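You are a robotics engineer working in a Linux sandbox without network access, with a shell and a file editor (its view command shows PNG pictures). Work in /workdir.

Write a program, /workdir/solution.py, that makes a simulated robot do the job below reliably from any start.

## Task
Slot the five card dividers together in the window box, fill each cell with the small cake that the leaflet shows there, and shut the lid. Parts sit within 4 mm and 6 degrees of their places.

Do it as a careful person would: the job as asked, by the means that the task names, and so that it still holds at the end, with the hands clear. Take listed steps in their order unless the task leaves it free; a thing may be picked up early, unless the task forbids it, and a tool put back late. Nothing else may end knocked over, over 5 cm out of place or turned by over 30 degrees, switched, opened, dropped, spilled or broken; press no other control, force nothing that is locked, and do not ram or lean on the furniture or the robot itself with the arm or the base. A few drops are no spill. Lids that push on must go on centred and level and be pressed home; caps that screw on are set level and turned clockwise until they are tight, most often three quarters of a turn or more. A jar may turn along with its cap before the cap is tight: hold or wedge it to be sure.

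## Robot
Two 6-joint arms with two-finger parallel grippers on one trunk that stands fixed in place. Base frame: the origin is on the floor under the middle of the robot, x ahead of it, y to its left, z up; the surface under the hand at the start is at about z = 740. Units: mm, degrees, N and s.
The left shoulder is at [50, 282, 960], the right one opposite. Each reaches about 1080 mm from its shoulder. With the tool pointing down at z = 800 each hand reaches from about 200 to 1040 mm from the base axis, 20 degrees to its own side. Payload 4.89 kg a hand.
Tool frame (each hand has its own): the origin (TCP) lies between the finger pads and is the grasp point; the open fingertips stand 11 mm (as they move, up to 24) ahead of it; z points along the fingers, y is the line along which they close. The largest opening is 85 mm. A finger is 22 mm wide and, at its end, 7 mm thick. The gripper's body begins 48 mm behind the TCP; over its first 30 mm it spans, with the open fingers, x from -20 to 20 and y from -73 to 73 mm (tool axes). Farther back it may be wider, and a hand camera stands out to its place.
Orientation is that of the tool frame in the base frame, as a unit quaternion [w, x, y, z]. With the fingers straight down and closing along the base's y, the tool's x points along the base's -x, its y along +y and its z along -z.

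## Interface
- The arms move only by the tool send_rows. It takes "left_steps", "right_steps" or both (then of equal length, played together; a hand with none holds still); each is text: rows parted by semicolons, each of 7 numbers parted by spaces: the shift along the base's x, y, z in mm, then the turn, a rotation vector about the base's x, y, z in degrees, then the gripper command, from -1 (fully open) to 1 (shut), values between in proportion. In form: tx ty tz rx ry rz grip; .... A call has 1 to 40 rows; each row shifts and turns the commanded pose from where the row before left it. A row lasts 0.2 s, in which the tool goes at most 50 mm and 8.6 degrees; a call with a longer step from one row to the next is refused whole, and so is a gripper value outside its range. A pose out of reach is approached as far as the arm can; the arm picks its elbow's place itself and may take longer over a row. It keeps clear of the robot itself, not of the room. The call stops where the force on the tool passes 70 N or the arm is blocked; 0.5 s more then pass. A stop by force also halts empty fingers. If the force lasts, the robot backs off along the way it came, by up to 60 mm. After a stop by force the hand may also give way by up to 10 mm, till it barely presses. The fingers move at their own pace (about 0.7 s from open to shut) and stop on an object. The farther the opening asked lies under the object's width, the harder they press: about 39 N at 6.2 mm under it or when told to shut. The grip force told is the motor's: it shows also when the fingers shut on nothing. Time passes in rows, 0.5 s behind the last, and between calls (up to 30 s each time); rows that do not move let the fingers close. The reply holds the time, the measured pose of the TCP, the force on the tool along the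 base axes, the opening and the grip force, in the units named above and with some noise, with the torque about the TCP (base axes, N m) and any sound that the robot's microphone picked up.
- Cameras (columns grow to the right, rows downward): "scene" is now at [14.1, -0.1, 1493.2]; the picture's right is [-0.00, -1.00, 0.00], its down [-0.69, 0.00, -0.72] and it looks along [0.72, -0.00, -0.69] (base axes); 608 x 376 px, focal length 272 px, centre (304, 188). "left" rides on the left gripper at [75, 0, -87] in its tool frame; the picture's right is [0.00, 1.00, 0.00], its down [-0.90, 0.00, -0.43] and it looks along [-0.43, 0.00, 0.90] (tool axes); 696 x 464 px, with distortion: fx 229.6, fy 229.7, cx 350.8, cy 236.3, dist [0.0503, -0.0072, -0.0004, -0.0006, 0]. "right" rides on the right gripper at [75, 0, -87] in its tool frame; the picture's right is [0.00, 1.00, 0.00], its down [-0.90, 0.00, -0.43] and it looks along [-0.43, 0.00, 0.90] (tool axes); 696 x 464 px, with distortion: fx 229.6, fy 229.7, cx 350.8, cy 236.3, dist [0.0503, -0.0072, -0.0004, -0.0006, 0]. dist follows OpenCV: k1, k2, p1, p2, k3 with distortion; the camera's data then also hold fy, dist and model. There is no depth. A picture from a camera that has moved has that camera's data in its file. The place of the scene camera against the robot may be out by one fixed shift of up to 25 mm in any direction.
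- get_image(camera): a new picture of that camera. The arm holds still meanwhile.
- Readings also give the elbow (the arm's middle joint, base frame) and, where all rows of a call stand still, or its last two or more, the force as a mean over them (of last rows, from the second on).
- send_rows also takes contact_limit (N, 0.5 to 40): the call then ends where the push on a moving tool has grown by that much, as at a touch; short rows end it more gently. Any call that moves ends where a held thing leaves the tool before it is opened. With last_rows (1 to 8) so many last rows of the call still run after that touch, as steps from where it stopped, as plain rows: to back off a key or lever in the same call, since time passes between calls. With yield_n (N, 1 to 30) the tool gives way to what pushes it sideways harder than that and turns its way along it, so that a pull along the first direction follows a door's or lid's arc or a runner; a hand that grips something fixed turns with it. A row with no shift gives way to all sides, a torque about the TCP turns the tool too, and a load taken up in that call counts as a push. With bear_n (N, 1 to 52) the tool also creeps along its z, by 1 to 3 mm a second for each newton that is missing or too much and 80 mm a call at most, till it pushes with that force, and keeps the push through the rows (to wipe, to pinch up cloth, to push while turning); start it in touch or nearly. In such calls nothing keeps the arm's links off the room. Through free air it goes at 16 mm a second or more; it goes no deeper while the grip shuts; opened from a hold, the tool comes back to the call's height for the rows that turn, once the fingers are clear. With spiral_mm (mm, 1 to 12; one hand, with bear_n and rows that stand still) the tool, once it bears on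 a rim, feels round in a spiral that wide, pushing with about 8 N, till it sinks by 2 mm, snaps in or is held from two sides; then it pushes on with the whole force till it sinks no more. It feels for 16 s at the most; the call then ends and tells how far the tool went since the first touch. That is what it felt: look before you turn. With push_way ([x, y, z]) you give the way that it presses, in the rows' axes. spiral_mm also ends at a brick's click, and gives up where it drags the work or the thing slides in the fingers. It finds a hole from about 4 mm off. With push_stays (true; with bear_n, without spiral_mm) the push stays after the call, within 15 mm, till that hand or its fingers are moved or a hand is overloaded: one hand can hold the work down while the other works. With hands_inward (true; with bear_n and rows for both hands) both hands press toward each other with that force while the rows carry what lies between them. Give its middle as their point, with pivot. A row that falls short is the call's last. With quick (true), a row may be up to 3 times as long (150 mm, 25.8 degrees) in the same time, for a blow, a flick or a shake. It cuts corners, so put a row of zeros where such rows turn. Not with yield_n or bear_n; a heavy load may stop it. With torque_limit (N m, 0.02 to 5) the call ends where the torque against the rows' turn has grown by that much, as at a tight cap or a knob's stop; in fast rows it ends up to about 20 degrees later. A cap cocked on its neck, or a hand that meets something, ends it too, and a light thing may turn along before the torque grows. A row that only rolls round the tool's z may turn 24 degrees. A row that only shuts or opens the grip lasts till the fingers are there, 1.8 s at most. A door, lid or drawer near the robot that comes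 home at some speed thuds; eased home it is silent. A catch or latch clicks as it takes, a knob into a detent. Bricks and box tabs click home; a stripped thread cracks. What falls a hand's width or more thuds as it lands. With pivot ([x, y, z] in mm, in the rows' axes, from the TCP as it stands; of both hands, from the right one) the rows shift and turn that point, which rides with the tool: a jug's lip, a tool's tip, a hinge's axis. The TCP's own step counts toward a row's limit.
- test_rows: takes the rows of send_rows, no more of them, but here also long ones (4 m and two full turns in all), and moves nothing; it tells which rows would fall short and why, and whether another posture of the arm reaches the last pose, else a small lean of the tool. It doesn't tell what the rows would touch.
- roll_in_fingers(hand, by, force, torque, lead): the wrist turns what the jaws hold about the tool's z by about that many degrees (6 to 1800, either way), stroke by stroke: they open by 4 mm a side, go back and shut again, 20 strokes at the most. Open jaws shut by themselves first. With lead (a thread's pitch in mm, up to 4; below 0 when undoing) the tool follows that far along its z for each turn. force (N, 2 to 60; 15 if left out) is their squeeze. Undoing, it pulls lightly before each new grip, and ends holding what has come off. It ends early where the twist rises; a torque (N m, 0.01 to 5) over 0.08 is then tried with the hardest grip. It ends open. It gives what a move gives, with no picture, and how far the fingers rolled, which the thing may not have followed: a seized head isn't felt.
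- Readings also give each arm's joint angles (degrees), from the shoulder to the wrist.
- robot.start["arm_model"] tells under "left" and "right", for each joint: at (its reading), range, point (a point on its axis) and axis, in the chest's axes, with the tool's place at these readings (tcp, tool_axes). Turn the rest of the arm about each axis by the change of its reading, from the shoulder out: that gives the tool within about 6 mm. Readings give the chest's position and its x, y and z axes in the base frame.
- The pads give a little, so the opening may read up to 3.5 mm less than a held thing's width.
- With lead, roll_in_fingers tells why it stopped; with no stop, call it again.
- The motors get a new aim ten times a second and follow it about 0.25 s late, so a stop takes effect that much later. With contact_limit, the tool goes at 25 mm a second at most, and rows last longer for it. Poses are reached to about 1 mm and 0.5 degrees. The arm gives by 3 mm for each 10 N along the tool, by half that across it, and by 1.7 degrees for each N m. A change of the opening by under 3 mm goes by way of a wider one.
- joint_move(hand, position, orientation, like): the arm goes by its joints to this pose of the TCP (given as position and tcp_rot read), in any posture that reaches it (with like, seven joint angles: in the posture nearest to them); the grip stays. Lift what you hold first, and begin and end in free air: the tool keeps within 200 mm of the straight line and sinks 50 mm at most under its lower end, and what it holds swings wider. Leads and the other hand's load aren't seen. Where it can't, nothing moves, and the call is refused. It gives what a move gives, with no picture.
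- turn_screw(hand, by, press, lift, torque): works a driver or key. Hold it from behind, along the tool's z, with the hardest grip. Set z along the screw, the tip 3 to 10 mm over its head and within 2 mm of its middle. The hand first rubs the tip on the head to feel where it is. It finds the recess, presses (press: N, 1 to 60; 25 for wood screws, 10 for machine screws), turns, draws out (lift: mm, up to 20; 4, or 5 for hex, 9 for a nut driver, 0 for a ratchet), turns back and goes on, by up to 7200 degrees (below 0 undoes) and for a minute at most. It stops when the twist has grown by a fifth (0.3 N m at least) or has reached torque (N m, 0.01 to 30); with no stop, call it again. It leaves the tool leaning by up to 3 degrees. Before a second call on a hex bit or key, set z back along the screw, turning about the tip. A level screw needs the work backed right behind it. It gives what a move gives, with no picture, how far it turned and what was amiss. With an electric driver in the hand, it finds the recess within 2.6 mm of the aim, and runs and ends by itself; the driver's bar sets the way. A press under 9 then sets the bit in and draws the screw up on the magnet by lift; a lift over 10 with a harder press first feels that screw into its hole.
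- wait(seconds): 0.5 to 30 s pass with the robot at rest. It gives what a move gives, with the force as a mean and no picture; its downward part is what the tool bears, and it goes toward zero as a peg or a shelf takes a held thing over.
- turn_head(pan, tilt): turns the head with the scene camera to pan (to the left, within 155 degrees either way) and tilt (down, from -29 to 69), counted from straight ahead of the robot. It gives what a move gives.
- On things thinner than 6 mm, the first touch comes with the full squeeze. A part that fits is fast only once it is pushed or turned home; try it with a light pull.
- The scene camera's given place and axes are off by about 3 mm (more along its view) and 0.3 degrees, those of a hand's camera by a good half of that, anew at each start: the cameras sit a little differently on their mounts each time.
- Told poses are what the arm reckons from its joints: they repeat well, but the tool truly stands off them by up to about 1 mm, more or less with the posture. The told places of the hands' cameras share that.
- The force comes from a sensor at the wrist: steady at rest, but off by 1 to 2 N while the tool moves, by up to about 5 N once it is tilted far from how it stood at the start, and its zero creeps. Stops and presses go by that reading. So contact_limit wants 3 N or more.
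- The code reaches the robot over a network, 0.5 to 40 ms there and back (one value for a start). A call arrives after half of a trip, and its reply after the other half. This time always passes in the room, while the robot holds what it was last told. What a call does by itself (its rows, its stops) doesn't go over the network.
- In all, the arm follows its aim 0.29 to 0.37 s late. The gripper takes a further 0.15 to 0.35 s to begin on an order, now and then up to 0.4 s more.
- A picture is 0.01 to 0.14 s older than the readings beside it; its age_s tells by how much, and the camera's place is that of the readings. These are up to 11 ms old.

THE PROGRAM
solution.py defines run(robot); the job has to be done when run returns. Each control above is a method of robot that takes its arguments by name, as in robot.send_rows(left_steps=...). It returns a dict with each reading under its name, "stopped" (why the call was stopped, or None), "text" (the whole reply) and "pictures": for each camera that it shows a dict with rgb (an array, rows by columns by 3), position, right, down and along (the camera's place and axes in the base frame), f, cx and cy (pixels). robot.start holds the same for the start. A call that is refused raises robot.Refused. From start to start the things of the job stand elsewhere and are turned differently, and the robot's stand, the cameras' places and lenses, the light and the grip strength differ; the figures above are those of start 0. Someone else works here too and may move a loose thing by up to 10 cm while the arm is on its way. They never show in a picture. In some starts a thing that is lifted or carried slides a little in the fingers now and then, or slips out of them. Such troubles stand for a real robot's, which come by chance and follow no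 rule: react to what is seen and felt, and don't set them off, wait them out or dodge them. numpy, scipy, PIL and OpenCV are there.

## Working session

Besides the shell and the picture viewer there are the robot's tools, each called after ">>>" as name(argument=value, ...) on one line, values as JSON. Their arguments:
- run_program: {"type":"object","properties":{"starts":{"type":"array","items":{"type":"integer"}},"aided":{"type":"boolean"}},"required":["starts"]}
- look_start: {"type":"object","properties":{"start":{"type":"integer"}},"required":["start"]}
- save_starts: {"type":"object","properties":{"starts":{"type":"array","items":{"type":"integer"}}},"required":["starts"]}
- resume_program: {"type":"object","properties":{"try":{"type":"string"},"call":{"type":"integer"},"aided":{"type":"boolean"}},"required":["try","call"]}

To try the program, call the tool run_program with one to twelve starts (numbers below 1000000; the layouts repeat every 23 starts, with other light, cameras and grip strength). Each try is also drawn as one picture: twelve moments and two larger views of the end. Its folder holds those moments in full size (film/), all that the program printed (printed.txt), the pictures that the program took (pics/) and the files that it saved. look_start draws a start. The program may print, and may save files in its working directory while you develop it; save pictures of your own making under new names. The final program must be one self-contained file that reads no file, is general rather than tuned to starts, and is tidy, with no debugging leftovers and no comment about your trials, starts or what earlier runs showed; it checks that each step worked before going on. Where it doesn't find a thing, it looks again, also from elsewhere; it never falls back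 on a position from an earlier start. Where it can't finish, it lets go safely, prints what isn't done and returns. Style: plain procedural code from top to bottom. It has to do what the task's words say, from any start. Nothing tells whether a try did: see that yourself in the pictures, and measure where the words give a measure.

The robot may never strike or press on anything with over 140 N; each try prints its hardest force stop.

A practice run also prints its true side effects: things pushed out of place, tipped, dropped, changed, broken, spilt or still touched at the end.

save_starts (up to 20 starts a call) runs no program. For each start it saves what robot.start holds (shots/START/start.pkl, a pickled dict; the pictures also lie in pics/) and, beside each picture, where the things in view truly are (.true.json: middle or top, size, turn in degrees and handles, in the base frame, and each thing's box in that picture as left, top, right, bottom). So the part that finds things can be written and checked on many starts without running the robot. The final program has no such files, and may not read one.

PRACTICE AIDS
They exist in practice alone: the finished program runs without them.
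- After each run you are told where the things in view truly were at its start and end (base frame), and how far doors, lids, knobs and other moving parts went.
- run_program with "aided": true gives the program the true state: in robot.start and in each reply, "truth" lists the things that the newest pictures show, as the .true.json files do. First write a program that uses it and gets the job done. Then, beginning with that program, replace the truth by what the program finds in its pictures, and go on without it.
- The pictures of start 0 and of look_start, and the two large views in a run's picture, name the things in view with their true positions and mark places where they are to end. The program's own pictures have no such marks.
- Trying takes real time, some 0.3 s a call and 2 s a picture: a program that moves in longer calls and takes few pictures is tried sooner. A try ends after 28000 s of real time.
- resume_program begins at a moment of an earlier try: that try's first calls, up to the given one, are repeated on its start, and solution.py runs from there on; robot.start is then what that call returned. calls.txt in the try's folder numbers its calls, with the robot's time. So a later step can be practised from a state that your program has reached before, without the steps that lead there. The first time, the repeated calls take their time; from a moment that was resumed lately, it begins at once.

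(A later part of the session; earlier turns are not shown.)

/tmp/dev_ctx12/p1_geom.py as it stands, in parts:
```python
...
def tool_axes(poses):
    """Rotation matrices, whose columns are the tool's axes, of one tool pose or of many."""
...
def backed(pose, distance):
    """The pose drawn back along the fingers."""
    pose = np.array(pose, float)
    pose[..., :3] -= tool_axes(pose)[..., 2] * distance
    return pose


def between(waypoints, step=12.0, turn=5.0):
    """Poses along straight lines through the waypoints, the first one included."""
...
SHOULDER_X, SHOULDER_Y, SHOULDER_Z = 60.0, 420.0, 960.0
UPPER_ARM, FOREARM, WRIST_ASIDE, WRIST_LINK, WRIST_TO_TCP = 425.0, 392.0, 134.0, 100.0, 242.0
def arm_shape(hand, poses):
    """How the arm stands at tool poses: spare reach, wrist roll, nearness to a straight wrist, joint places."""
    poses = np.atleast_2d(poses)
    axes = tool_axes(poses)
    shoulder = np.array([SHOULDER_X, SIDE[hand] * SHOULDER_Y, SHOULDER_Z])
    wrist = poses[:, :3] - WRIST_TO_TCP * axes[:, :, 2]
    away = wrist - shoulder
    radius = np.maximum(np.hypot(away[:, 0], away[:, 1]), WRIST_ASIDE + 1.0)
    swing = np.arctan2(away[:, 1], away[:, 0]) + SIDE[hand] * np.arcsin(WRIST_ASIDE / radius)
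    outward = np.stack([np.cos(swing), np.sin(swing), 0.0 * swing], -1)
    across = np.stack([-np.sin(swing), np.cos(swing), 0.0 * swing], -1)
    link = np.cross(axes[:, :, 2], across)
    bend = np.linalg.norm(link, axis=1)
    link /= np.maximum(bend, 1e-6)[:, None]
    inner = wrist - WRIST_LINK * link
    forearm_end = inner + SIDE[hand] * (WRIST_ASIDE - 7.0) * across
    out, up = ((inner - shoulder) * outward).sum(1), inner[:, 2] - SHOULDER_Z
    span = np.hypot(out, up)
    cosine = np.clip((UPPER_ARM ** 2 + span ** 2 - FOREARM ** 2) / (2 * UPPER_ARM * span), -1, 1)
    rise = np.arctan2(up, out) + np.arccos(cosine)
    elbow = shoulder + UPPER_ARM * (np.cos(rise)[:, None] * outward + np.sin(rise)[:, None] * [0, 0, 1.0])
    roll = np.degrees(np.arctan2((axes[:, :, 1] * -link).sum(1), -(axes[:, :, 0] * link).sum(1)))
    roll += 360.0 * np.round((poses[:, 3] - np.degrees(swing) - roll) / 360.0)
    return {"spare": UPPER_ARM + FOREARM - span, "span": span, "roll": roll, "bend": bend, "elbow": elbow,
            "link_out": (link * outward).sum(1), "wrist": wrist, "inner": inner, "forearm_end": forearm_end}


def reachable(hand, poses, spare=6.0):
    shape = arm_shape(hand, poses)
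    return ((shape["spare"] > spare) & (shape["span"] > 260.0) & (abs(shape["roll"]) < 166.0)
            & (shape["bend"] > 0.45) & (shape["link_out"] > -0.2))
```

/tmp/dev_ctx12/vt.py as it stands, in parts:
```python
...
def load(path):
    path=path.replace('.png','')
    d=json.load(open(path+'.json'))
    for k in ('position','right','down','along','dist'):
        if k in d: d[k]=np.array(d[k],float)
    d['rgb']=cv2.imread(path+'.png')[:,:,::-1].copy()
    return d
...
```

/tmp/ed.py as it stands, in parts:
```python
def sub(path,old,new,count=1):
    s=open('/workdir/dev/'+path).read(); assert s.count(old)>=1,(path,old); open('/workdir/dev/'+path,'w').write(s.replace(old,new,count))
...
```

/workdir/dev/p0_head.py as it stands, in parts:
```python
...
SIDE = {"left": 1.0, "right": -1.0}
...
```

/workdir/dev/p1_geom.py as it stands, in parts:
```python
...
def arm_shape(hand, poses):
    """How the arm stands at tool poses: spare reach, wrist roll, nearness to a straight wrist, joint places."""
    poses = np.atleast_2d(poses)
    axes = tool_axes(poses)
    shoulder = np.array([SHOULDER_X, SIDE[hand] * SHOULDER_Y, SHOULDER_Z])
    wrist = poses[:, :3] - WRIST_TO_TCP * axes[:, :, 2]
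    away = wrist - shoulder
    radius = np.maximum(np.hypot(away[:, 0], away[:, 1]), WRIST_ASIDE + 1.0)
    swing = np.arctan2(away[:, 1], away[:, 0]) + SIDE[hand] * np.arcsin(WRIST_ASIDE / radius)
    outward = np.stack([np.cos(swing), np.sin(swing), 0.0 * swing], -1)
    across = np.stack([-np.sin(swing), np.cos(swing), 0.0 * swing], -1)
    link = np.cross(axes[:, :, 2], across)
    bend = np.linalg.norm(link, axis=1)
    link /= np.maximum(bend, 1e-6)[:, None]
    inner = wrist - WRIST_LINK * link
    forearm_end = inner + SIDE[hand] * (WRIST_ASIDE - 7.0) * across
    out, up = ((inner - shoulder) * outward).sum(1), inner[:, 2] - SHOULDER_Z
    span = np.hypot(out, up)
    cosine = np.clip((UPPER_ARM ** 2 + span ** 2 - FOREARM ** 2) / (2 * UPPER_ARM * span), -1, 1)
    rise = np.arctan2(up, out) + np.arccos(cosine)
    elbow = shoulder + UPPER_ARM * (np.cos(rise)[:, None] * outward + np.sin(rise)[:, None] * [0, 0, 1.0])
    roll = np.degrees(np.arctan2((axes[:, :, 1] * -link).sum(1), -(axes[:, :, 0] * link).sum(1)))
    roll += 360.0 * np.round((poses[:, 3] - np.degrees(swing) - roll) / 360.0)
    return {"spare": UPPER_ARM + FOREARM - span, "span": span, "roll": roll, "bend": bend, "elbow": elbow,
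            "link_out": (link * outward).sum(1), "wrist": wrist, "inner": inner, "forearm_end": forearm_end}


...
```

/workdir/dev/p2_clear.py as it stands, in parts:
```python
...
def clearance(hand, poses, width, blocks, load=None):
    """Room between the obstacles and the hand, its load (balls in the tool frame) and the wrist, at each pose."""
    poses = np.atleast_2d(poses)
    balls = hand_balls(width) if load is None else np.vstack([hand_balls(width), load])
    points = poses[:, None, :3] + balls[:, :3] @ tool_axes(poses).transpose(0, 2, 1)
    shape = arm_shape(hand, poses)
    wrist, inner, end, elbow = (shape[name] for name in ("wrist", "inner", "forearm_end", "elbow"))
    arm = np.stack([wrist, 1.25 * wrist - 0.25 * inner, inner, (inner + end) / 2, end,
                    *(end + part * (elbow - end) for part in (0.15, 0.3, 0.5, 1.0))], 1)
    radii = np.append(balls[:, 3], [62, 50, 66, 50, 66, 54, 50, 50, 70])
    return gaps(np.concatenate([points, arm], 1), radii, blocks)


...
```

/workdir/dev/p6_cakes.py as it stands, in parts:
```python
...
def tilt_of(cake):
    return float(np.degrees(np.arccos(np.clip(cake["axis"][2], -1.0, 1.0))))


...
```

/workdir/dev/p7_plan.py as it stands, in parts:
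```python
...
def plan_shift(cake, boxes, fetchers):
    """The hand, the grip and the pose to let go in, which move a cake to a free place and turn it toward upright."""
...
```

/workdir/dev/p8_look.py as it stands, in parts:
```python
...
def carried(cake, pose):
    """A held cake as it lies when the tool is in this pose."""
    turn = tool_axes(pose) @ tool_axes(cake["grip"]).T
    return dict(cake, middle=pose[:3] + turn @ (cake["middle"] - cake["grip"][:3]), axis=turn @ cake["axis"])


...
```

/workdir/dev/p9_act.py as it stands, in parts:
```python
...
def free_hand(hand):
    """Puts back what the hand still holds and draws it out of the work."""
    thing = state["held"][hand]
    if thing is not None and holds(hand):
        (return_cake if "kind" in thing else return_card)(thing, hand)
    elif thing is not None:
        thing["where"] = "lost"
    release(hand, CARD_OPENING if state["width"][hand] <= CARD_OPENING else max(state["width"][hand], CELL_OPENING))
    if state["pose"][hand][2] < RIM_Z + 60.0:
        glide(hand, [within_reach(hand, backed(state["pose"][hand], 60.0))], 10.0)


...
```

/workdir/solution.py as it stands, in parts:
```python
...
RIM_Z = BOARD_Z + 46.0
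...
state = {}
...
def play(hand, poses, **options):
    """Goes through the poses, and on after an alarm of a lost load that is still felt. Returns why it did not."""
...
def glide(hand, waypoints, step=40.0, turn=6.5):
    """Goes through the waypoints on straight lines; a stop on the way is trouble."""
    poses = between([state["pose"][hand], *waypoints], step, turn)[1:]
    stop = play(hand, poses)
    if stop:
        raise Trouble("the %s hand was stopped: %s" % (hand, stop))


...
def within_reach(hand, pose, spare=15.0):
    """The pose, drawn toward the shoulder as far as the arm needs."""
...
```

```bash
cd /workdir; cat dev/p8*.py; cat dev/x_log.py; cat dev/build.py; cat off.py; ls runs | tail -30
```

```text
# ---------------------------------------------------------------- looking round

CAMERA, SIGHT = np.array([75.0, 0.0, -87.0]), np.array([-0.26, 0.0, 0.966])
SURVEYS = (((740, 380, 1010, 0, 10), (890, 380, 1010, 0, 10), (880, 120, 1010, 0, 10), (740, 120, 1010, 0, 10)),
           ((700, 470, 980, 30, 0), (880, 470, 980, 30, 25), (930, 250, 980, -30, 25), (900, 20, 980, -40, 25),
            (720, 20, 980, -60, 5), (680, 250, 980, 0, 0)))


def look(hand):
    """A picture by the hand's camera, taken once the arm has come to rest."""
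    rest(hand)
    shot = state["robot"].get_image(camera=hand)["pictures"][hand]
    return make_view(hand, shot, measured(hand), opening(hand))


def viewpoints(target, distances, yaws, pitches):
    """Tool poses whose camera faces a point, whether each hand can take them, and whether the lid is in between."""
    choices = combinations(distances, yaws, pitches)
    poses = np.column_stack([np.zeros((len(choices), 3)), choices[:, 1:]])
    sights = tool_axes(poses) @ SIGHT * choices[:, :1]
    poses[:, :3] = target - sights - tool_axes(poses) @ CAMERA
    lines = target - sights[:, None] * np.linspace(0.15, 1.0, 30)[:, None]
    good = {hand: room_along(hand, poses[:, None], 85.0, obstacles()) > 15.0 for hand in SIDE}
    return poses, good, gaps(lines, 12.0, lid_blocks(state["box"], state["lid"])) < 0.0


def views_of(target, distance, count, hands=tuple(SIDE)):
    """Pictures of a point: one from as steeply above as can be, the others from directions far apart."""
    poses, good, hidden = viewpoints(target, [distance], np.arange(-150.0, 151.0, 30.0), (-15.0, 0.0, 15.0, 25.0))
    hand = max(hands, key=lambda hand: good[hand].sum())
    if not good[hand].any():
        raise Trouble("no hand gets a view of %s" % np.round(target))
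    costs = 0.001 * abs(poses[:, 3]) + 0.5 * hidden + 1e3 * ~good[hand]
    ways, views = tool_axes(poses) @ SIGHT, []
    merits, apart = -3.0 * ways[:, 2], np.full(len(poses), 2.0)
    for _ in range(count):
        best = np.argmax(merits - costs)
        travel(hand, poses[best], None if state["held"][hand] else 85.0)
        views.append(look(hand))
        merits = apart = np.minimum(apart, np.linalg.norm(ways - ways[best], axis=1))
    return views


def survey(stations):
    """Pictures of the table by both hands, from these poses of the left hand and their mirror images."""
    views = []
    for hand, side in SIDE.items():
        own = []
        for station in stations:
            pose = within_reach(hand, np.multiply(station, (1, side, 1, side, 1)))
            while clearance(hand, pose, 85.0, room_blocks())[0] < 25.0:
                pose[:2] -= (5.0, 15.0)
            travel(hand, pose, 85.0)
            own.append(look(hand))
        if hand not in state["white"]:
            calibrate_camera(hand, own)
        views += own
    return views


def read_leaflet():
    """Notes which kind of cake the leaflet shows in each cell. Tells whether it could be read."""
    foot = np.array([*state["board"][:2] + (395.0, -100.0), TABLE_Z + 20.0])
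    poses, good, hidden = viewpoints(foot, np.arange(340.0, 700.0, 40.0), np.arange(-45.0, 46.0, 7.5),
                                     np.arange(15.0, 46.0, 5.0))
    costs = np.linalg.norm(poses[:, :3] - foot, axis=1) + 2.0 * abs(poses[:, 3]) + 500.0 * hidden
    costs, readings = costs + 1e6 * ~(good["left"] | good["right"]), []
    while costs.min() < 1e6 and len(readings) < 8 and min(readings, default=[1.0])[0] > 0.1:
        best = costs.argmin()
        hand = "right" if good["right"][best] else "left"
        travel(hand, poses[best], 85.0)
        readings.append(min(map(read_panel, leaflet_panels(look(hand))), default=(1e3, [])))
        costs += 400.0 * (np.linalg.norm(poses[:, :3] - poses[best, :3], axis=1) < 100.0)
    miss, kinds = min(readings, default=(1e3, []))
    state["kinds"] = kinds if miss < 0.17 else []
    return miss < 0.17


def settled(views, cake):
    """A nearly upright cake stands on the board or on the table, or it leans on the board's edge."""
    if tilt_of(cake) > 45.0:
        return cake
    local = to_frame(state["board"], cake["middle"])[:2]
    beyond = abs(local) - BOARD_HALF
    ways = [(ground(cake["middle"]) + CAKE_HEIGHT / 2, UP)]
    if -8.0 < beyond.max() < 30.0:
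        outward = turn_z(state["board"][2])[:2, beyond.argmax()] * np.sign(local[beyond.argmax()])
        ways = [(TABLE_Z + CAKE_HEIGHT / 2, UP), (BOARD_Z + CAKE_HEIGHT / 2, UP),
                (TABLE_Z + rest_height(LEANING), leaned(LEANING * outward))]
    near = nearest_views(views, cake["middle"], 4)
    fits = [fit_level(near, dict(cake, middle=np.append(cake["middle"][:2], z), axis=axis)) for z, axis in ways]
    return max(fits, key=lambda fit: fit["quality"])


def note_cakes(views):
    """Notes the cakes that are not yet in their cells. Tells whether all ten are known."""
    state["cakes"] = cakes = cakes_at("cell")
    views = [past_lid(view) for view in views]
    found = [settled(views, cake) for cake in find_cakes(views)]
    for cake in sorted(found, key=lambda cake: cake["kind"] is None):
        if len(cakes) < len(CELLS) and (cake["kind"] is None or sum(cake["kind"] == c["kind"] for c in cakes) < 2):
            cakes.append(cake)
    return len(cakes) == len(CELLS)


def look_round():
    """Finds the board, the box, the cards and the cakes, from more places if need be. Tells whether it saw all."""
    views = []
    for stations in SURVEYS:
        views += survey(stations)
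        board = state["board"] if "board" in state else find_board(views)
        box = find_box(views)
        if board is None or box is None:
            continue
        state["board"] = board
        note_box(box)
        note_lid(views)
        state["cards"] = state["cards"] or find_cards(views)
        if state["cards"] and note_cakes(views):
            return True
    if not state["cards"]:
        raise Trouble("the box and the dividers are not all to be seen")
    return False


def note_box(box):
    """Notes where the box stands, and with it the cakes in it."""
    old = state.get("box", box)
    state["box"] = np.array([*box[:2], old[2] + wrap(box[2] - old[2])])
    for cake in cakes_at("cell", "astray"):
        cake["middle"] = to_world(box, to_frame(old, cake["middle"]))


def follow_box(views, spread=4.0):
    """Corrects the box's place from its rim in these views."""
    box, quality = fit_frame(views, rim_pairs(), state["box"], spread, spread / 3.0)
    if quality < 0.27:
        raise Trouble("the box is not where it was")
    note_box(box)


def box_stays(hand, view):
    """Tells whether the box is where it was. If not, the hand finds it anew from higher up, with what it holds."""
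    try:
        follow_box([view])
        return True
    except Trouble:
        glide(hand, [within_reach(hand, raised(state["pose"][hand], RIM_Z + 170.0 - state["pose"][hand][2]))])
    views = views_of(to_world(state["box"], (0, 0, RIM_Z)), 290.0, 2, [hand])
    box = find_box(views)
    if box is None or np.linalg.norm(box[:2] - state["box"][:2]) + abs(wrap(box[2] - state["box"][2])) < 2.0:
        raise Trouble("the box is not to be seen")
    note_box(box)
    note_lid(views)
    if state["lid"] < LID_OPEN:
        raise Trouble("the lid is in the way")
    return False


def carried(cake, pose):
    """A held cake as it lies when the tool is in this pose."""
    turn = tool_axes(pose) @ tool_axes(cake["grip"]).T
    return dict(cake, middle=pose[:3] + turn @ (cake["middle"] - cake["grip"][:3]), axis=turn @ cake["axis"])


def note_card(card, views):
    """Notes from the brown edge of its top whether a card is in its seat, loose beside or above it, or not there."""
    home, top, end = seat(card, state["box"]), FLOOR_Z + CARD_HEIGHT, card["length"] / 2 - 8.0
    view = min(views, key=lambda view: abs(to_frame(home, view["place"])[1]))
    far = -np.copysign(CARD_THICK / 2, to_frame(home, view["place"])[1])
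    red, blue, _ = tones(view)
    pairs, short = edge((-end, far, top), (end, far, top), (0, -0.8 * far, 0), end / 20), card["length"] == SHORT_CARD
    frame, quality = fit_frame([dict(view, grey=red - blue)], pairs, home, 6.0, 14.0 if short else 6.0)
    beside = not short and abs(to_frame(home, to_world(frame, pairs[[0, -1], 0]))[:, 1] - far / 5).max() > 3.8
    if card["where"] != "box":
        card["where"] = "lost" if quality < 0.18 else "loose" if beside or card["proud"] > 7.0 else "box"
    loose = card["where"] == "loose" and beside
    card["off"] = (frame - home) * (loose, loose, loose or short) * (quality >= 0.18)


def nearest_cell(cake):
    return int(np.argmin(np.linalg.norm(to_world(state["box"], CELLS) - cake["middle"], axis=1)))


def off_centre(cake):
    """The level way from a cake to the middle of its cell; for a stray, on a little, to make room by the walls."""
    middle = CELLS[nearest_cell(cake)] * ((0.98, 0.92, 1.0) if cake["where"] == "astray" else 1.0)
    return (to_world(state["box"], middle) - cake["middle"]) * (1.0, 1.0, 0.0)


def note_standing(cake, views):
    """Notes just where a cake stands in its cell, or that it stands there no more."""
    near = nearest_views(views, cake["middle"], 4)
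    upright = fit_level(near, cake, 5.0)
    toppled = fit_colour(near, upright, True)
    cake["middle"] = upright["middle"]
    if upright["quality"] < 0.3 or (tilt_of(toppled) > 45.0 and toppled["quality"] > upright["quality"] + 0.05):
        cake["where"] = "lost"


def note_stray(cake, views):
    """Notes a cake found in the box: as in its place if it stands upright in a finished cell of its kind."""
    state["cakes"].append(cake)
    if cake["middle"][2] > CELLS[0, 2] + 8.0:
        return
    cake["middle"][2] = CELLS[0, 2] + 2.0
    if tilt_of(cake) < 45.0:
        cake.update(middle=cake["middle"] - 2.0 * UP, axis=UP)
        cake.update(fit_level(nearest_views(views, cake["middle"], 4), cake, 3.0), cell=nearest_cell(cake))
        if len(cards_at("box")) == len(state["cards"]) and state["kinds"][cake["cell"]] == cake["kind"]:
            cake["where"] = "cell"


def look_into_box():
    """Notes how the cards and the cakes lie in the box."""
    views = [views_of(to_world(state["box"], (x, 0.0, RIM_Z - 12.0)), 190.0, 1)[0] for x in (-90.0, 0.0, 90.0)]
    follow_box(views)
    for card in cards_at("box", "loose", "lost"):
        note_card(card, views)
    views += views_of(to_world(state["box"], (0.0, 0.0, RIM_Z - 12.0)), 230.0, 3)[1:]
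    for cake in cakes_at("cell"):
        note_standing(cake, views)
    state["cakes"] = cakes_at("table", "cell")
    for cake in find_strays(views):
        note_stray(cake, views)


def lid_angle(views):
    """How far the lid stands open: roughly from its dark skirt and front bar, finely from where the window begins."""
    def shown(along, above, weights, angle, shift=0.0):
        points = lid_point(np.linspace(-130, 130, 14)[:, None], along, above, angle) + [0.0, shift, 0.0]
        return share(views, "lid", to_world(state["box"], points)).mean(0) @ weights - 0.03 * abs(shift)

    skirt = (119, 125, 131, 131, 131, 136, 136, 110), (0, 0, 0, -9, -17, 4, -23, 3), (1, 1, 1, 1, 1, -1, -1, -1)
    angles = np.arange(0.0, 166.0, 1.5)
    rough = max(angles, key=lambda angle: shown(*skirt, angle))
    quality, fine = max((shown((120, 124, 128, 111), 0, (1, 1, 1, -3), angle, shift), angle)
                        for angle in angles[abs(angles - rough) < 11.0] for shift in np.arange(-6.0, 6.1, 1.5))
    return fine if quality > 1.5 else rough


def note_lid(views):
    """Notes whether the lid has been knocked from where it rests."""
    angle = lid_angle(views)
    state["lid"] = angle if abs(angle - LID_OPEN) > 15.0 else LID_OPEN


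def inspect(cake):
    """Looks at a cake on the table from three sides, and notes how it lies and of which kind it is."""
    views = [past_lid(view) for view in views_of(cake["middle"], 220.0, 3)]
    cake["where"] = "sought"
    found = [fit for fit in find_cakes(views, cake["middle"]) if apart_from(fit["middle"], cakes_at("table"))]
    if found:
        nearest = min(found, key=lambda fit: np.linalg.norm(fit["middle"] - cake["middle"]))
        cake.update(settled(views, nearest))
    cake["where"] = "table"
    if not found:
        raise Trouble("a cake is not where it was")
# development-only logging (wraps the program's functions)
import sys, json, pickle, time, traceback
np.set_printoptions(suppress=True, precision=1, linewidth=220)
DEV={'truth':{}, 'data':[], 'n':0, 'depth':0, 't0':time.time(), 'last':[]}
def say(*a): print('%4d %5.0f'%(DEV['n'],time.time()-DEV['t0']),' '*DEV['depth'],*a,file=DEV['log'])
def brief(x):
    if isinstance(x,dict) and 'middle' in x: return '<%s %s t%.0f q%.2f %s>'%(x['kind'],x['middle'],tilt_of(x),x.get('quality',0),x['where'])
    if isinstance(x,dict) and 'slot' in x: return '<card %d %s %s>'%(x['slot'],x['frame'],x['where'])
    if isinstance(x,dict): return '<view>'
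    if isinstance(x,(list,tuple)): return '['+', '.join(brief(y) for y in x)+']'
    if isinstance(x,np.ndarray) and x.size>8: return 'arr%s'%(x.shape,)
    if isinstance(x,(float,np.floating)): return '%.2f'%x
    return str(x)
def true_near(p,names=None,r=40):
    T=[t for t in DEV['last'] if (names is None or any(n in t['name'] for n in names)) and np.linalg.norm(np.array(t['centre'][:2])-p[:2])<r]
    return ' '.join('TRUE(%s %s yaw%d t%d)'%(t['name'][:5],np.array(t['centre']),t['yaw'],t['tilt']) for t in T)
def traced(name,result=True,args=True,extra=None):
    f=globals()[name]
    def g(*a,**k):
        if args: say(name,*[brief(x) for x in a])
        DEV['depth']+=1
        try: r=f(*a,**k)
        finally: DEV['depth']-=1
        if result: say('=',name,brief(r),extra(a,r) if extra else '')
        return r
    globals()[name]=g
class Spy:
    def __init__(s,robot): s.robot=robot; s.start=robot.start; s.Refused=robot.Refused
    def send_rows(s,**k):
        DEV['n']+=1; r=s.robot.send_rows(**k); h='left' if 'left_steps' in k else 'right'
        snd=[l for l in r['text'].split('\n') if 'sound' in l.lower() or 'heard' in l.lower()]
        if r['stopped'] or snd or 'contact_limit' in k or np.linalg.norm(r[h+'_contact_force'])>4:
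            say('rows',h,np.array(r[h+'_position']),'F',np.array(r[h+'_contact_force']),'w',r[h+'_gripper_width'],'g',r[h+'_grip_force'],'STOP '+r['stopped'] if r['stopped'] else '',*snd)
        return r
    def get_image(s,camera):
        DEV['n']+=1; r=s.robot.get_image(camera=camera); p=dict(r['pictures'][camera]); p.pop('rgb')
        T=r.get('truth') or []; DEV['last']=T
        DEV['data'].append(dict(n=DEV['n'],tag=[f.name for f in traceback.extract_stack() if f.name not in ('g','look','get_image')][-3:],hand=camera,pose=state['pose'][camera].copy(),meas=measured(camera),width=opening(camera),cam=p,truth=T,
            state=pickle.dumps({k:v for k,v in state.items() if k not in ('robot','reading')})))
        h=state['held'][camera]
        if h is not None:
            place,axes=measured(camera); mid=place+axes@state['load'][camera][:,:3].mean(0)
            T=[t for t in T if np.linalg.norm(t['centre']-mid)<25]
            if T: say('INHAND',T[0]['name'],(T[0]['centre']-mid)@axes,'tilt',T[0]['tilt'])
        return r
for n in ('take_cake','put_cake','shift_cake','lower_cake','fill_cell','drag_box','take_card','lower_card','shut_lid','free_hand','look_round','square_card','press_card','centre_cake','fetch_stray','take_stock','return_card','return_cake'): traced(n,False) if n in globals() else None
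for n in ('sink','lid_angle'): traced(n,True,False)
for n in ('plan_shift','plan_card','plan_drag','plan_lid','plan_box'): traced(n,True,False) if n in ('plan_shift','plan_box') else None
traced('inspect',True,False,lambda a,r:brief(a[0])+true_near(a[0]['middle'],KINDS))
traced('follow_cake',True,False,lambda a,r:brief(a[0])+true_near(a[0]['middle'],KINDS))
traced('note_card',True,False,lambda a,r:'%s %s off %s proud %.1f'%(a[0]['slot'],a[0]['where'],a[0]['off'],a[0]['proud']))
traced('lift_cake',True,False,lambda a,r:'w %.1f g %.1f'%(opening(a[1]),grip_force(a[1])))
traced('note_cakes',True,False,lambda a,r:'\n'+'\n'.join('            '+brief(c) for c in state['cakes']))
traced('read_leaflet',True,False,lambda a,r:' '.join(k[:3] for k in state['kinds']))
_ff=fit_frame
def fit_frame(views,pairs,guess,spread,turn):
    f,q=_ff(views,pairs,guess,spread,turn)
    say('fit_frame',len(views),f,'moved',f-guess,'q%.2f'%q,true_near(f,('box','divider'),12 if len(pairs)<150 else 30) if len(views)==1 else ''); return f,q
_fl=fit_level
def fit_level(views,cake,spread=0.0):
    r=_fl(views,cake,spread)
    if cake['where'] in ('hand','cell'): say('fit_level',brief(r),'moved',r['middle']-cake['middle'],'inbox',to_frame(state['box'],r['middle']),true_near(r['middle'],KINDS,20))
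    return r
def verdict(robot):
    T=list(robot.get_image(camera='scene').get('truth') or [])
    b=[t for t in T if t['name']=='window box']
    if not b: return
    box=np.array([*b[0]['centre'][:2],b[0]['yaw']],float)
    if abs(wrap(state['box'][2]-box[2]))<0.9: box[2]=state['box'][2]
    out=[]
    for t in T:
        p=to_frame(box,t['centre']); k=t['name'].split()[0]
        if k in KINDS:
            own=CELLS[2*KINDS.index(k):2*KINDS.index(k)+2]; d=p-own[np.argmin(np.linalg.norm(own-p,axis=1))]
            out.append('%s%s(%.1f,%.1f,%.0f t%d)'%('!!' if np.linalg.norm(d)>3.3 or t['tilt']>4 else '',k[:3],*d,t['tilt']))
        elif 'divider' in t['name']:
            x=0 if k=='long' else min(SLOTS,key=lambda s:abs(s-p[0])); d=p-(x,0,768.5); y=(t['yaw']-box[2]-(k!='long')*90+90)%180-90
            out.append('%s%s(%.1f,%.1f,%.0f y%.0f t%d)'%('!!' if np.linalg.norm(d)>3 or t['tilt']>4 or abs(y)>4 else '',k[:2],*d,y,t['tilt']))
        elif 'lid' in t['name']: out.append('lid%s'%{a:t[a] for a in t if a not in ('name','box','size','foot_top_z')})
    say('VERDICT n=%d'%len(out),' '.join(out))
_run=run
def run(robot):
    DEV['log']=open('log.txt','w',buffering=1)
    real=sys.stdout
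    class Tee:
        def write(s,t):
            real.write(t)
            if t.strip(): say('PRINT',t)
        def flush(s): real.flush()
    sys.stdout=Tee()
    try:
        _run(Spy(robot))
        verdict(robot)
    except Exception: say(traceback.format_exc()); raise
    finally:
        sys.stdout=real; pickle.dump(DEV['data'],open('data.pkl','wb'))
def push_on(hand): return np.array(state["reading"][hand + "_contact_force"], float)
import sys,glob
parts=sorted(glob.glob('/workdir/dev/p[0-9]*.py'))
args=sys.argv[1:]
s=''.join(open(p).read() for p in parts)
for a in args: s+='\n\n'+open('/workdir/dev/'+a).read()
open('/workdir/solution.py','w').write(s)
compile(s,'solution.py','exec')
058_start199
059_start201
059_start202
059_start203
059_start204
059_start205
059_start206
059_start207
059_start208
059_start209
059_start210
059_start211
059_start212
060_start213
060_start214
060_start215
060_start216
060_start217
060_start218
060_start219
060_start220
060_start221
060_start222
060_start223
060_start224
061_start236
061_start245
061_start247
062_start245
063_start245cat: off.py: No such file or directory
```

```bash
cd /workdir; cat dev/off.py; cat > /tmp/c.py <<'EOF'
import sys,re; sys.path.insert(0,'/workdir/dev')
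from off import *
R=pickle.load(open('/workdir/runs/063_start245/reach.pkl','rb'))
def extra(hand,p):
    s=arm_shape(hand,p); axes=tool_axes(p)
    sh=np.array([SHOULDER_X, SIDE[hand] * SHOULDER_Y, SHOULDER_Z]); away=s['wrist'][0]-sh
    sw=np.arctan2(away[1],away[0])+SIDE[hand]*np.arcsin(WRIST_ASIDE/np.hypot(*away[:2]))
    across=np.array([-np.sin(sw),np.cos(sw),0])
    cam=p[:3]+axes@[88,0,-100]
    e,f=s['elbow'][0],s['forearm_end'][0]
    seg=f+np.linspace(0,1,30)[:,None]*(e-f)
    return SIDE[hand]*axes[:,2]@across, np.linalg.norm(seg-cam,axis=1).min(), np.linalg.norm(cam-s['inner'][0]), s
rows=[]
for hand,p,pts,ok,text in R:
    if not ok: continue
    bad='fall short' in text
    first=int(re.search(r'\(row (\d+)',text).group(1)) if bad else 0
    z,dc,di,s=extra(hand,p)
    rows.append([bad,first,z,dc,di,s['bend'][0],s['roll'][0]*SIDE[hand],s['link_out'][0],s['span'][0],*p,SIDE[hand]])
    if bad: print(hand,np.round(rows[-1],2),text[:200])
p=np.array([641,191,801,-126,-61.5]); z,dc,di,s=extra('left',p); print('stuck',z,dc,di,s['bend'],s['roll'])
A=np.array(rows,float)
np.set_printoptions(suppress=True,precision=2,linewidth=200)
B=A[(A[:,5]<0.62)]
B=B[np.argsort(B[:,2])]
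print(len(B),(B[:,2]>0).sum())
import matplotlib; matplotlib.use('agg'); import matplotlib.pyplot as plt
fig,ax=plt.subplots(1,3,figsize=(16,6))
for a,(i,j) in zip(ax,((2,6),(2,7),(2,8))):
    a.scatter(A[:,i],A[:,j],c=np.where(A[:,0]>0,'r','b'),s=np.where(A[:,0]>0,30,6))
plt.savefig('/workdir/pics/a.png')
EOF
python3 /tmp/c.py
```

```text
# offline harness: loads the parts and recorded runs
import sys,glob,pickle,time
sys.path.insert(0,'/workdir/dev')
import vt
from vt import save,stack
exec(''.join(open(p).read() for p in sorted(glob.glob('/workdir/dev/p[0-9]*.py'))))
np.set_printoptions(suppress=True, precision=2, linewidth=200)
RUNS=['010_start5','010_start15','010_start17']+['013_start%d'%i for i in (23,24,29,30,37,43,45)]
def fresh():
    state.clear(); state.update(white={},mount={h:np.zeros(3) for h in SIDE},lid=LID_OPEN,load={h:None for h in SIDE})
def load_run(run):
    D=vt.records(run); T={}
    for d in D:
        for t in d['truth'] or []: T.setdefault((t['name'],tuple(np.round(np.array(t['centre'])/3))),t)
    return D,list(T.values())
def view_of(d): return make_view(d['hand'],d['cam'],d['meas'],d['width'])
def tbox(T):
    b=[t for t in T if t['name']=='window box'][0]; return np.array([*b['centre'][:2],b['yaw']])
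def tcakes(T): return [t for t in T if t['name'].split()[0] in KINDS]
def u8(x): return np.clip(x,0,255).astype(np.uint8)

def prepared(run):
    fresh(); D,T=load_run(run); S=[]
    for h in SIDE:
        vs=[view_of(d) for d in D if d['hand']==h and d['tag']=='survey']; calibrate_camera(h,vs); S+=vs
    return D,T,S
PAL={'steamed':(255,0,160),'sesame':(255,190,0),'coconut':(0,220,0),'chocolate':(255,0,0),'yam':(150,0,255),'lid':(0,90,255),'board':(70,60,30),'card':(0,170,170),'white':(90,90,90)}
def classes(v): return u8(sum(colour(v,k)[...,None]*np.array(c) for k,c in PAL.items()))

def restore(run,n):
    """state and view at picture call n of a logged run"""
    D=vt.records(run); d=[d for d in D if d['n']==n][0]
    state.clear(); state.update(pickle.loads(d['state'])); [c.setdefault('rack',c['frame']) for c in state['cards']]; return d,view_of(d)
def overlay(v,pts,col=(255,0,0),im=None,k=2):
    im=cv2.resize(u8(v['rgb']),None,fx=k,fy=k,interpolation=cv2.INTER_CUBIC) if im is None else im
    for p in project(v,np.reshape(pts,(-1,3))): cv2.circle(im,(int((p[0]+.5)*k),int((p[1]+.5)*k)),0,col,-1)
    return im
left [   1.      5.      0.88  136.22  209.99    0.47 -110.59    0.95  598.32  646.11   -8.35  789.49 -141.97  -63.52    1.  ] left hand would fall short: row 5 (row 5: the arm would meet the robot's body; short by 23.0 mm and 6.0 degrees; no clear posture reaches the last pose from here; it does with the tool turned by [5.0,
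left [   1.      5.      0.84  156.54  220.07    0.53 -126.72    0.85  672.19  681.17 -121.77  825.37 -154.65  -63.1     1.  ] left hand would fall short: row 5 (row 5: the arm would meet the robot's body; short by 5.0 mm and 1.0 degrees; no clear posture reaches the last pose from here; it does with the tool turned by [0.0, 
left [   1.      5.      0.87  143.56  213.84    0.5  -116.38    0.92  399.93  588.53  468.8   993.78 -105.76  -62.56    1.  ] left hand would fall short: row 5 (row 5: the arm would meet the robot's body; short by 18.0 mm and 5.0 degrees; no clear posture reaches the last pose from here; it does with the tool turned by [9.0,
left [   1.      5.      0.87  147.53  215.85    0.5  -119.57    0.9   492.67  575.96   53.1   979.23 -146.54  -63.4     1.  ] left hand would fall short: row 5 (row 5: the arm would meet the robot's body; short by 13.0 mm and 3.0 degrees; no clear posture reaches the last pose from here; it does with the tool turned by [2.0,
left [   1.      5.      0.85  133.09  208.38    0.53 -108.26    0.96  538.41  728.06  406.87  792.62 -106.79  -59.53    1.  ] left hand would fall short: row 5 (row 5: the arm would meet the robot's body; short by 9.0 mm and 2.0 degrees; no clear posture reaches the last pose from here; it does with the tool turned by [2.0, 
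left [   1.      5.      0.85  127.26  205.31    0.53 -103.95    0.98  474.65  605.77  216.81  995.42 -124.79  -59.05    1.  ] left hand would fall short: row 5 (row 5: the arm would meet the robot's body; short by 7.0 mm and 2.0 degrees; no clear posture reaches the last pose from here; it does with the tool turned by [4.0, 
right [   1.      5.      0.87  153.41  219.77    0.49 -126.19    0.84  441.99  615.29 -220.28  848.46  134.07  -65.65   -1.  ] right hand would fall short: row 5 (row 5: the arm would meet the robot's body; short by 8.0 mm and 2.0 degrees; no clear posture reaches the last pose from here; it does with the tool turned by [4.0,
right [   1.      5.      0.88  155.83  220.04    0.47 -126.67    0.84  667.78  663.26  119.9   817.49  153.72  -66.98   -1.  ] right hand would fall short: row 5 (row 5: the arm would meet the robot's body; short by 24.0 mm and 5.0 degrees; no clear posture reaches the last pose from here; it does with the tool turned by [5.0
stuck 0.8714670859882984 129.07400396052464 206.25087871283623 [0.49] [-105.26]
57 34Traceback (most recent call last):
  File "/tmp/c.py", line 27, in <module>
    import matplotlib; matplotlib.use('agg'); import matplotlib.pyplot as plt
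    ^^^^^^^^^^^^^^^^^
ModuleNotFoundError: No module named 'matplotlib'
```

```bash
cd /workdir; sed -i '/^import matplotlib/,$d' /tmp/c.py; cat >> /tmp/c.py <<'EOF'
print(B[B[:,2]>0][:,[0,2,3,4,5,6,7,8,13,14]])
print('neg'); print(B[B[:,2]<0][:,[0,2,3,4,5,6,7,8,13,14]])
C=A[(A[:,5]>=0.62)&(A[:,5]<0.72)&(A[:,2]>0)]; print(len(C)); print(C[np.argsort(C[:,3])][:12][:,[0,2,3,4,5,6,7,8,13,14]])
EOF
python3 /tmp/c.py | tail -80
```

```text
left [   1.      5.      0.84  156.54  220.07    0.53 -126.72    0.85  672.19  681.17 -121.77  825.37 -154.65  -63.1     1.  ] left hand would fall short: row 5 (row 5: the arm would meet the robot's body; short by 5.0 mm and 1.0 degrees; no clear posture reaches the last pose from here; it does with the tool turned by [0.0, 
left [   1.      5.      0.87  143.56  213.84    0.5  -116.38    0.92  399.93  588.53  468.8   993.78 -105.76  -62.56    1.  ] left hand would fall short: row 5 (row 5: the arm would meet the robot's body; short by 18.0 mm and 5.0 degrees; no clear posture reaches the last pose from here; it does with the tool turned by [9.0,
left [   1.      5.      0.87  147.53  215.85    0.5  -119.57    0.9   492.67  575.96   53.1   979.23 -146.54  -63.4     1.  ] left hand would fall short: row 5 (row 5: the arm would meet the robot's body; short by 13.0 mm and 3.0 degrees; no clear posture reaches the last pose from here; it does with the tool turned by [2.0,
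left [   1.      5.      0.85  133.09  208.38    0.53 -108.26    0.96  538.41  728.06  406.87  792.62 -106.79  -59.53    1.  ] left hand would fall short: row 5 (row 5: the arm would meet the robot's body; short by 9.0 mm and 2.0 degrees; no clear posture reaches the last pose from here; it does with the tool turned by [2.0, 
left [   1.      5.      0.85  127.26  205.31    0.53 -103.95    0.98  474.65  605.77  216.81  995.42 -124.79  -59.05    1.  ] left hand would fall short: row 5 (row 5: the arm would meet the robot's body; short by 7.0 mm and 2.0 degrees; no clear posture reaches the last pose from here; it does with the tool turned by [4.0, 
right [   1.      5.      0.87  153.41  219.77    0.49 -126.19    0.84  441.99  615.29 -220.28  848.46  134.07  -65.65   -1.  ] right hand would fall short: row 5 (row 5: the arm would meet the robot's body; short by 8.0 mm and 2.0 degrees; no clear posture reaches the last pose from here; it does with the tool turned by [4.0,
right [   1.      5.      0.88  155.83  220.04    0.47 -126.67    0.84  667.78  663.26  119.9   817.49  153.72  -66.98   -1.  ] right hand would fall short: row 5 (row 5: the arm would meet the robot's body; short by 24.0 mm and 5.0 degrees; no clear posture reaches the last pose from here; it does with the tool turned by [5.0
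stuck 0.8714670859882984 129.07400396052464 206.25087871283623 [0.49] [-105.26]
57 34
[[   0.      0.78  151.5   216.78    0.62 -121.08    0.9   504.39  -55.93    1.  ]
 [   0.      0.79  177.38  228.38    0.62 -144.05    0.68  402.21  -65.22    1.  ]
 [   0.      0.79   79.02  176.85    0.62  -67.86    0.95  703.54  -54.02   -1.  ]
 [   0.      0.79  147.98  215.16    0.62 -118.46    0.92  605.91  -55.55    1.  ]
 [   0.      0.79  107.89  194.23    0.61  -89.4     1.    688.62  -52.41    1.  ]
 [   0.      0.79  155.08  224.62    0.61 -135.47    0.78  357.73  -61.83   -1.  ]
 [   0.      0.8   131.03  206.86    0.6  -106.11    0.97  680.3   -54.39   -1.  ]
 [   0.      0.8   162.28  222.06    0.6  -130.39    0.83  751.38  -60.51    1.  ]
 [   0.      0.81  162.32  222.13    0.59 -130.52    0.82  717.61  -60.79    1.  ]
 [   0.      0.81  140.31  211.77    0.58 -113.21    0.94  400.99  -56.69   -1.  ]
 [   0.      0.82  155.32  228.66    0.58 -144.77    0.65  439.7   -67.9     1.  ]
 [   0.      0.82  124.32  203.54    0.57 -101.54    0.99  594.91  -55.46   -1.  ]
 [   0.      0.82  130.66  206.91    0.57 -106.17    0.97  436.88  -56.25    1.  ]
 [   0.      0.82  173.38  227.47    0.57 -141.82    0.69  429.38  -66.91    1.  ]
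 [   0.      0.83  142.4   212.97    0.56 -115.04    0.93  412.    -58.29   -1.  ]
 [   0.      0.83  158.78  220.91    0.56 -128.25    0.84  755.12  -62.12   -1.  ]
 [   0.      0.83  155.76  219.51    0.56 -125.73    0.86  623.77  -61.34    1.  ]
 [   0.      0.83  142.07  212.88    0.55 -114.9     0.93  542.5   -58.93    1.  ]
 [   0.      0.84   94.59  187.32    0.54  -80.79    0.99  601.04  -57.67    1.  ]
 [   1.      0.84  156.54  220.07    0.53 -126.72    0.85  672.19  -63.1     1.  ]
 [   1.      0.85  133.09  208.38    0.53 -108.26    0.96  538.41  -59.53    1.  ]
 [   0.      0.85  112.03  197.07    0.53  -93.03    1.    750.62  -58.27    1.  ]
 [   1.      0.85  127.26  205.31    0.53 -103.95    0.98  474.65  -59.05    1.  ]
 [   0.      0.85   50.11  158.92    0.52  -44.04    0.75  770.67  -66.95    1.  ]
 [   0.      0.85   69.18  172.53    0.52  -62.45    0.91  759.92  -61.56    1.  ]
 [   0.      0.86   70.09  173.19    0.51  -63.28    0.92  666.69  -62.28   -1.  ]
 [   0.      0.86   51.5   161.08    0.5   -47.18    0.78  801.06  -66.91    1.  ]
 [   1.      0.87  143.56  213.84    0.5  -116.38    0.92  399.93  -62.56    1.  ]
 [   1.      0.87  147.53  215.85    0.5  -119.57    0.9   492.67  -63.4     1.  ]
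 [   0.      0.87   75.84  176.6     0.49  -67.55    0.94  723.75  -62.54    1.  ]
 [   1.      0.87  153.41  219.77    0.49 -126.19    0.84  441.99  -65.65   -1.  ]
 [   1.      0.88  136.22  209.99    0.47 -110.59    0.95  598.32  -63.52    1.  ]
 [   1.      0.88  155.83  220.04    0.47 -126.67    0.84  667.78  -66.98   -1.  ]
 [   0.      0.89   91.76  185.47    0.46  -78.5     0.98  577.41  -62.9     1.  ]]
neg
[[  0.    -0.89 297.24 175.53   0.45  66.21   0.93 634.45 -65.21   1.  ]
 [  0.    -0.89 290.14 166.33   0.45  54.41   0.84 582.46 -67.67   1.  ]
 [  0.    -0.89 314.32 201.26   0.45  98.49   0.99 332.71 -63.4    1.  ]
 [  0.    -0.89 294.85 172.31   0.46  62.17   0.91 416.31 -65.35  -1.  ]
 [  0.    -0.88 293.31 170.31   0.47  59.61   0.89 574.77 -65.3   -1.  ]
 [  0.    -0.88 303.42 184.01   0.48  76.7    0.98 649.88 -62.19   1.  ]
 [  0.    -0.87 301.17 180.77   0.49  72.71   0.97 546.87 -61.81   1.  ]
 [  0.    -0.87 320.04 221.21   0.5  128.8    0.82 308.46 -65.98  -1.  ]
 [  0.    -0.86 322.43 216.92   0.5  121.3    0.89 471.31 -63.62   1.  ]
 [  0.    -0.86 282.09 157.46   0.51  41.84   0.72 591.52 -68.62  -1.  ]
 [  0.    -0.85 283.75 159.39   0.52  44.74   0.76 392.94 -66.74  -1.  ]
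 [  0.    -0.85 287.93 164.11   0.53  51.41   0.83 525.56 -63.95   1.  ]
 [  0.    -0.84 278.73 154.61   0.54  37.29   0.67 474.35 -68.68   1.  ]
 [  0.    -0.84 289.41 165.99   0.55  53.96   0.85 647.79 -62.09   1.  ]
 [  0.    -0.82 315.89 203.89   0.57 102.02   0.99 326.13 -55.58   1.  ]
 [  0.    -0.81 310.81 229.63   0.59 147.37   0.62 355.25 -68.73  -1.  ]
 [  0.    -0.81 321.04 214.77   0.59 117.84   0.92 360.43 -57.43   1.  ]
 [  0.    -0.8  320.09 216.46   0.6  120.56   0.9  330.07 -57.31  -1.  ]
 [  0.    -0.8  313.35 199.7    0.6   96.44   1.   330.96 -53.23  -1.  ]
 [  0.    -0.8  299.64 227.4    0.6  141.65   0.7  293.16 -64.88  -1.  ]
 [  0.    -0.8  317.08 206.54   0.6  105.66   0.98 419.23 -53.94  -1.  ]
 [  0.    -0.8  297.05 175.97   0.61  66.77   0.95 568.93 -55.03   1.  ]
 [  0.    -0.79 314.08 201.22   0.62  98.43   0.99 337.35 -52.26   1.  ]]
30
[[   0.      0.77   60.47  155.69    0.64  -39.05    0.73  705.76  -62.26    1.  ]
 [   0.      0.76   79.31  175.61    0.65  -66.31    0.95  784.15  -51.66   -1.  ]
 [   0.      0.77   84.51  179.9     0.63  -71.64    0.97  497.69  -52.19    1.  ]
 [   0.      0.76   85.17  179.9     0.65  -71.64    0.97  669.67  -51.24   -1.  ]
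 [   0.      0.76   92.74  184.42    0.65  -77.2     0.99  561.01  -49.84    1.  ]
 [   0.      0.73   97.81  186.56    0.68  -79.84    0.99  586.53  -47.34    1.  ]
 [   0.      0.77   99.81  189.16    0.64  -83.06    1.    806.61  -50.75    1.  ]
 [   0.      0.74  106.74  192.12    0.68  -86.74    1.    760.45  -47.37    1.  ]
 [   0.      0.77  119.54  200.28    0.63  -97.2     1.    775.66  -50.89    1.  ]
 [   0.      0.71  120.91  199.44    0.7   -96.09    1.    599.92  -45.55   -1.  ]
 [   0.      0.7   121.26  199.1     0.72  -95.65    1.    759.19  -44.2     1.  ]
 [   0.      0.76  128.37  204.81    0.65 -103.26    0.98  741.59  -50.59    1.  ]]
```

```bash
cd /workdir; cp -r dev /tmp/dev_ctx13; grep -n '"bend"\|bend' dev/p*.py; cat /tmp/ed.py; python3 - <<'EOF'
import sys; sys.path.insert(0,'/tmp')
from ed import *
sub('p1_geom.py','''    bend = np.linalg.norm(link, axis=1)
    link /= np.maximum(bend, 1e-6)[:, None]
''','''    link /= np.maximum(np.linalg.norm(link, axis=1), 1e-6)[:, None]
    fold = SIDE[hand] * (axes[:, :, 2] * across).sum(1)
''')
sub('p1_geom.py','"roll": roll, "bend": bend,','"roll": roll, "fold": fold,')
sub('p1_geom.py','''            & (shape["bend"] > 0.45) & (shape["link_out"] > -0.2))''','''            & (shape["fold"] > -0.89) & (shape["fold"] < 0.81) & (shape["link_out"] > -0.2))''')
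sub('p1_geom.py','''"""How the arm stands at tool poses: spare reach, wrist roll, nearness to a straight wrist, joint places."""''','''"""How the arm stands at tool poses: spare reach, wrist roll, the tool's fold toward the arm, joint places."""''')
sub('p9_act.py','''    if state["pose"][hand][2] < RIM_Z + 60.0:
        glide(hand, [within_reach(hand, backed(state["pose"][hand], 60.0))], 10.0)
''','''    for away in (backed, raised):
        pose = state["pose"][hand]
        if pose[2] > RIM_Z + 60.0 or not play(hand, between([pose, within_reach(hand, away(pose, 60.0))], 10.0)[1:]):
            break
''')
EOF
python3 dev/build.py; awk 'length>120' solution.py; grep -n "PRINT\|plan_shift\|put_cake\|take_cake" runs/061_start245/log.txt | head -40
```

```text
dev/p1_geom.py:101:    bend = np.linalg.norm(link, axis=1)
dev/p1_geom.py:102:    link /= np.maximum(bend, 1e-6)[:, None]
dev/p1_geom.py:112:    return {"spare": UPPER_ARM + FOREARM - span, "span": span, "roll": roll, "bend": bend, "elbow": elbow,
dev/p1_geom.py:119:            & (shape["bend"] > 0.45) & (shape["link_out"] > -0.2))
def sub(path,old,new,count=1):
    s=open('/workdir/dev/'+path).read(); assert s.count(old)>=1,(path,old); open('/workdir/dev/'+path,'w').write(s.replace(old,new,count))
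def cut(path,start,end,new):
    s=open('/workdir/dev/'+path).read(); i=s.index(start); j=s.index(end,i+1) if end else len(s); open('/workdir/dev/'+path,'w').write(s[:i]+new+s[j:])
95: 197   256   = plan_shift [left, [731.8 411.  784.4 -90.    1. ], [673.5 226.9 789.8 -90.  -22. ]] 
96: 197   256   take_cake <steamed [731.8 410.6 764.1] t23 q0.80 table> left [731.8 411.  784.4 -90.    1. ]
98: 203   263  PRINT Trouble:
99: 203   263  PRINT a cake is not where it was
130: 264   334   = plan_shift [left, [1020.3  280.8  777.   165.   -14. ], [845.7 301.5 791.8 165.  -14. ]] 
131: 264   334   take_cake <chocolate [1024.2  279.7  761.2] t137 q0.69 table> left [1020.3  280.8  777.   165.   -14. ]
135: 276   347   put_cake <chocolate [1024.1  279.7  761.2] t137 q0.69 hand> left [845.7 301.5 791.8 165.  -14. ]
140: 299   375   = plan_shift [left, [ 844.9  292.2  788.1 -105.4  -24. ], [841.7 295.1 787.1  34.6  35.4]] 
141: 299   375   take_cake <chocolate [846.7 298.6 773.2] t135 q0.71 table> left [ 844.9  292.2  788.1 -105.4  -24. ]
145: 310   386   put_cake <chocolate [847.1 298.5 773.2] t135 q0.71 hand> left [841.7 295.1 787.1  34.6  35.4]
150: 335   415   = plan_shift [left, [ 853.4  303.1  787.6 -146.2   21. ], [ 665.   222.9  778.8 -126.2  -61.5]] 
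151: 335   415   take_cake <chocolate [848.6 299.8 772.4] t83 q0.77 table> left [ 853.4  303.1  787.6 -146.2   21. ]
155: 346   425   put_cake <chocolate [848.5 299.9 772.4] t83 q0.77 hand> left [ 665.   222.9  778.8 -126.2  -61.5]
160: 351   434  PRINT Trouble:
161: 351   434  PRINT the left hand was stopped: it fell short
165: 353   435  PRINT Trouble:
166: 353   435  PRINT the left hand was stopped: it fell short
171: 355   436  PRINT Trouble:
172: 355   436  PRINT the left hand was stopped: it fell short
176: 357   437  PRINT Trouble:
177: 357   437  PRINT the left hand was stopped: it fell short
180: 359   438  PRINT Trouble:
181: 359   438  PRINT the left hand was stopped: it fell short
182: 359   438  PRINT Given up: the left hand was stopped: it fell short. Not done: 0 dividers, 10 cakes and the lid.
185: 361   439  PRINT Trouble:
186: 361   439  PRINT the left hand was stopped: it fell short
189: 363   440  PRINT Trouble:
190: 363   440  PRINT the left hand was stopped: it fell short
```

```bash
cd /workdir; cat > /tmp/d.py <<'EOF'
import sys,re,os; sys.path.insert(0,'/workdir/dev')
import off
from off import *
new=off.reachable
def old(hand,poses,spare=6.0):
    s=arm_shape(hand,poses)
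    return (s['spare']>spare)&(s['span']>260)&(abs(s['roll'])<166)&(abs(s['fold'])<0.89)&(s['link_out']>-0.2)
runs=sorted(r for r in os.listdir('/workdir/runs') if r[:3]>='050' and os.path.exists('/workdir/runs/%s/data.pkl'%r) and os.path.exists('/workdir/runs/%s/log.txt'%r))
t0=time.time(); cnt=0; diff=0
for r in runs:
    L=open('/workdir/runs/%s/log.txt'%r).read().split('\n')
    ns=[int(l.split()[0]) for l in L if '= plan_shift' in l]
    if not ns: continue
    D=pickle.load(open('/workdir/runs/%s/data.pkl'%r,'rb'))
    for n in ns:
        ds=[d for d in D if d['n']>n and d['tag'][-1]=='follow_cake']
        if not ds: continue
        state.clear(); state.update(pickle.loads(ds[0]['state']))
        for c in state['cakes']:
            if c['where']=='table' and tilt_of(c)>40:
                res=[]
                for f in (old,new):
                    off.reachable=f
                    p=plan_shift(c,[state['box']],tuple(SIDE))
                    res.append(None if p is None else (p[0],round(p[1][4]),round(p[2][4]),round(tilt_of(carried(dict(c,grip=p[1]),p[2])))))
                cnt+=1
                if res[0]!=res[1]: diff+=1; print(r,n,round(tilt_of(c)),res,flush=True)
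    if time.time()-t0>400: print('stop at',r); break
print(cnt,diff)
EOF
python3 /tmp/d.py
```

```text
059_start204 229 180 [('left', 36, -68, 76), ('left', 41, -63, 76)]
059_start204 229 180 [('left', 36, -68, 76), ('left', 36, -63, 81)]
53 2
```

```bash
cd /workdir; python3 dev/build.py; awk 'length>120' solution.py; tail -5 solution.py; cp solution.py /tmp/solution_064.py
```

```text
        attempt(shut_lid)
    except Trouble as trouble:
        print("Given up: %s. Not done: %d dividers, %d cakes and the lid."
              % (trouble, len(SLOTS) + 1 - len(cards_at("box")), len(CELLS) - len(cakes_at("cell"))))
    park()
```

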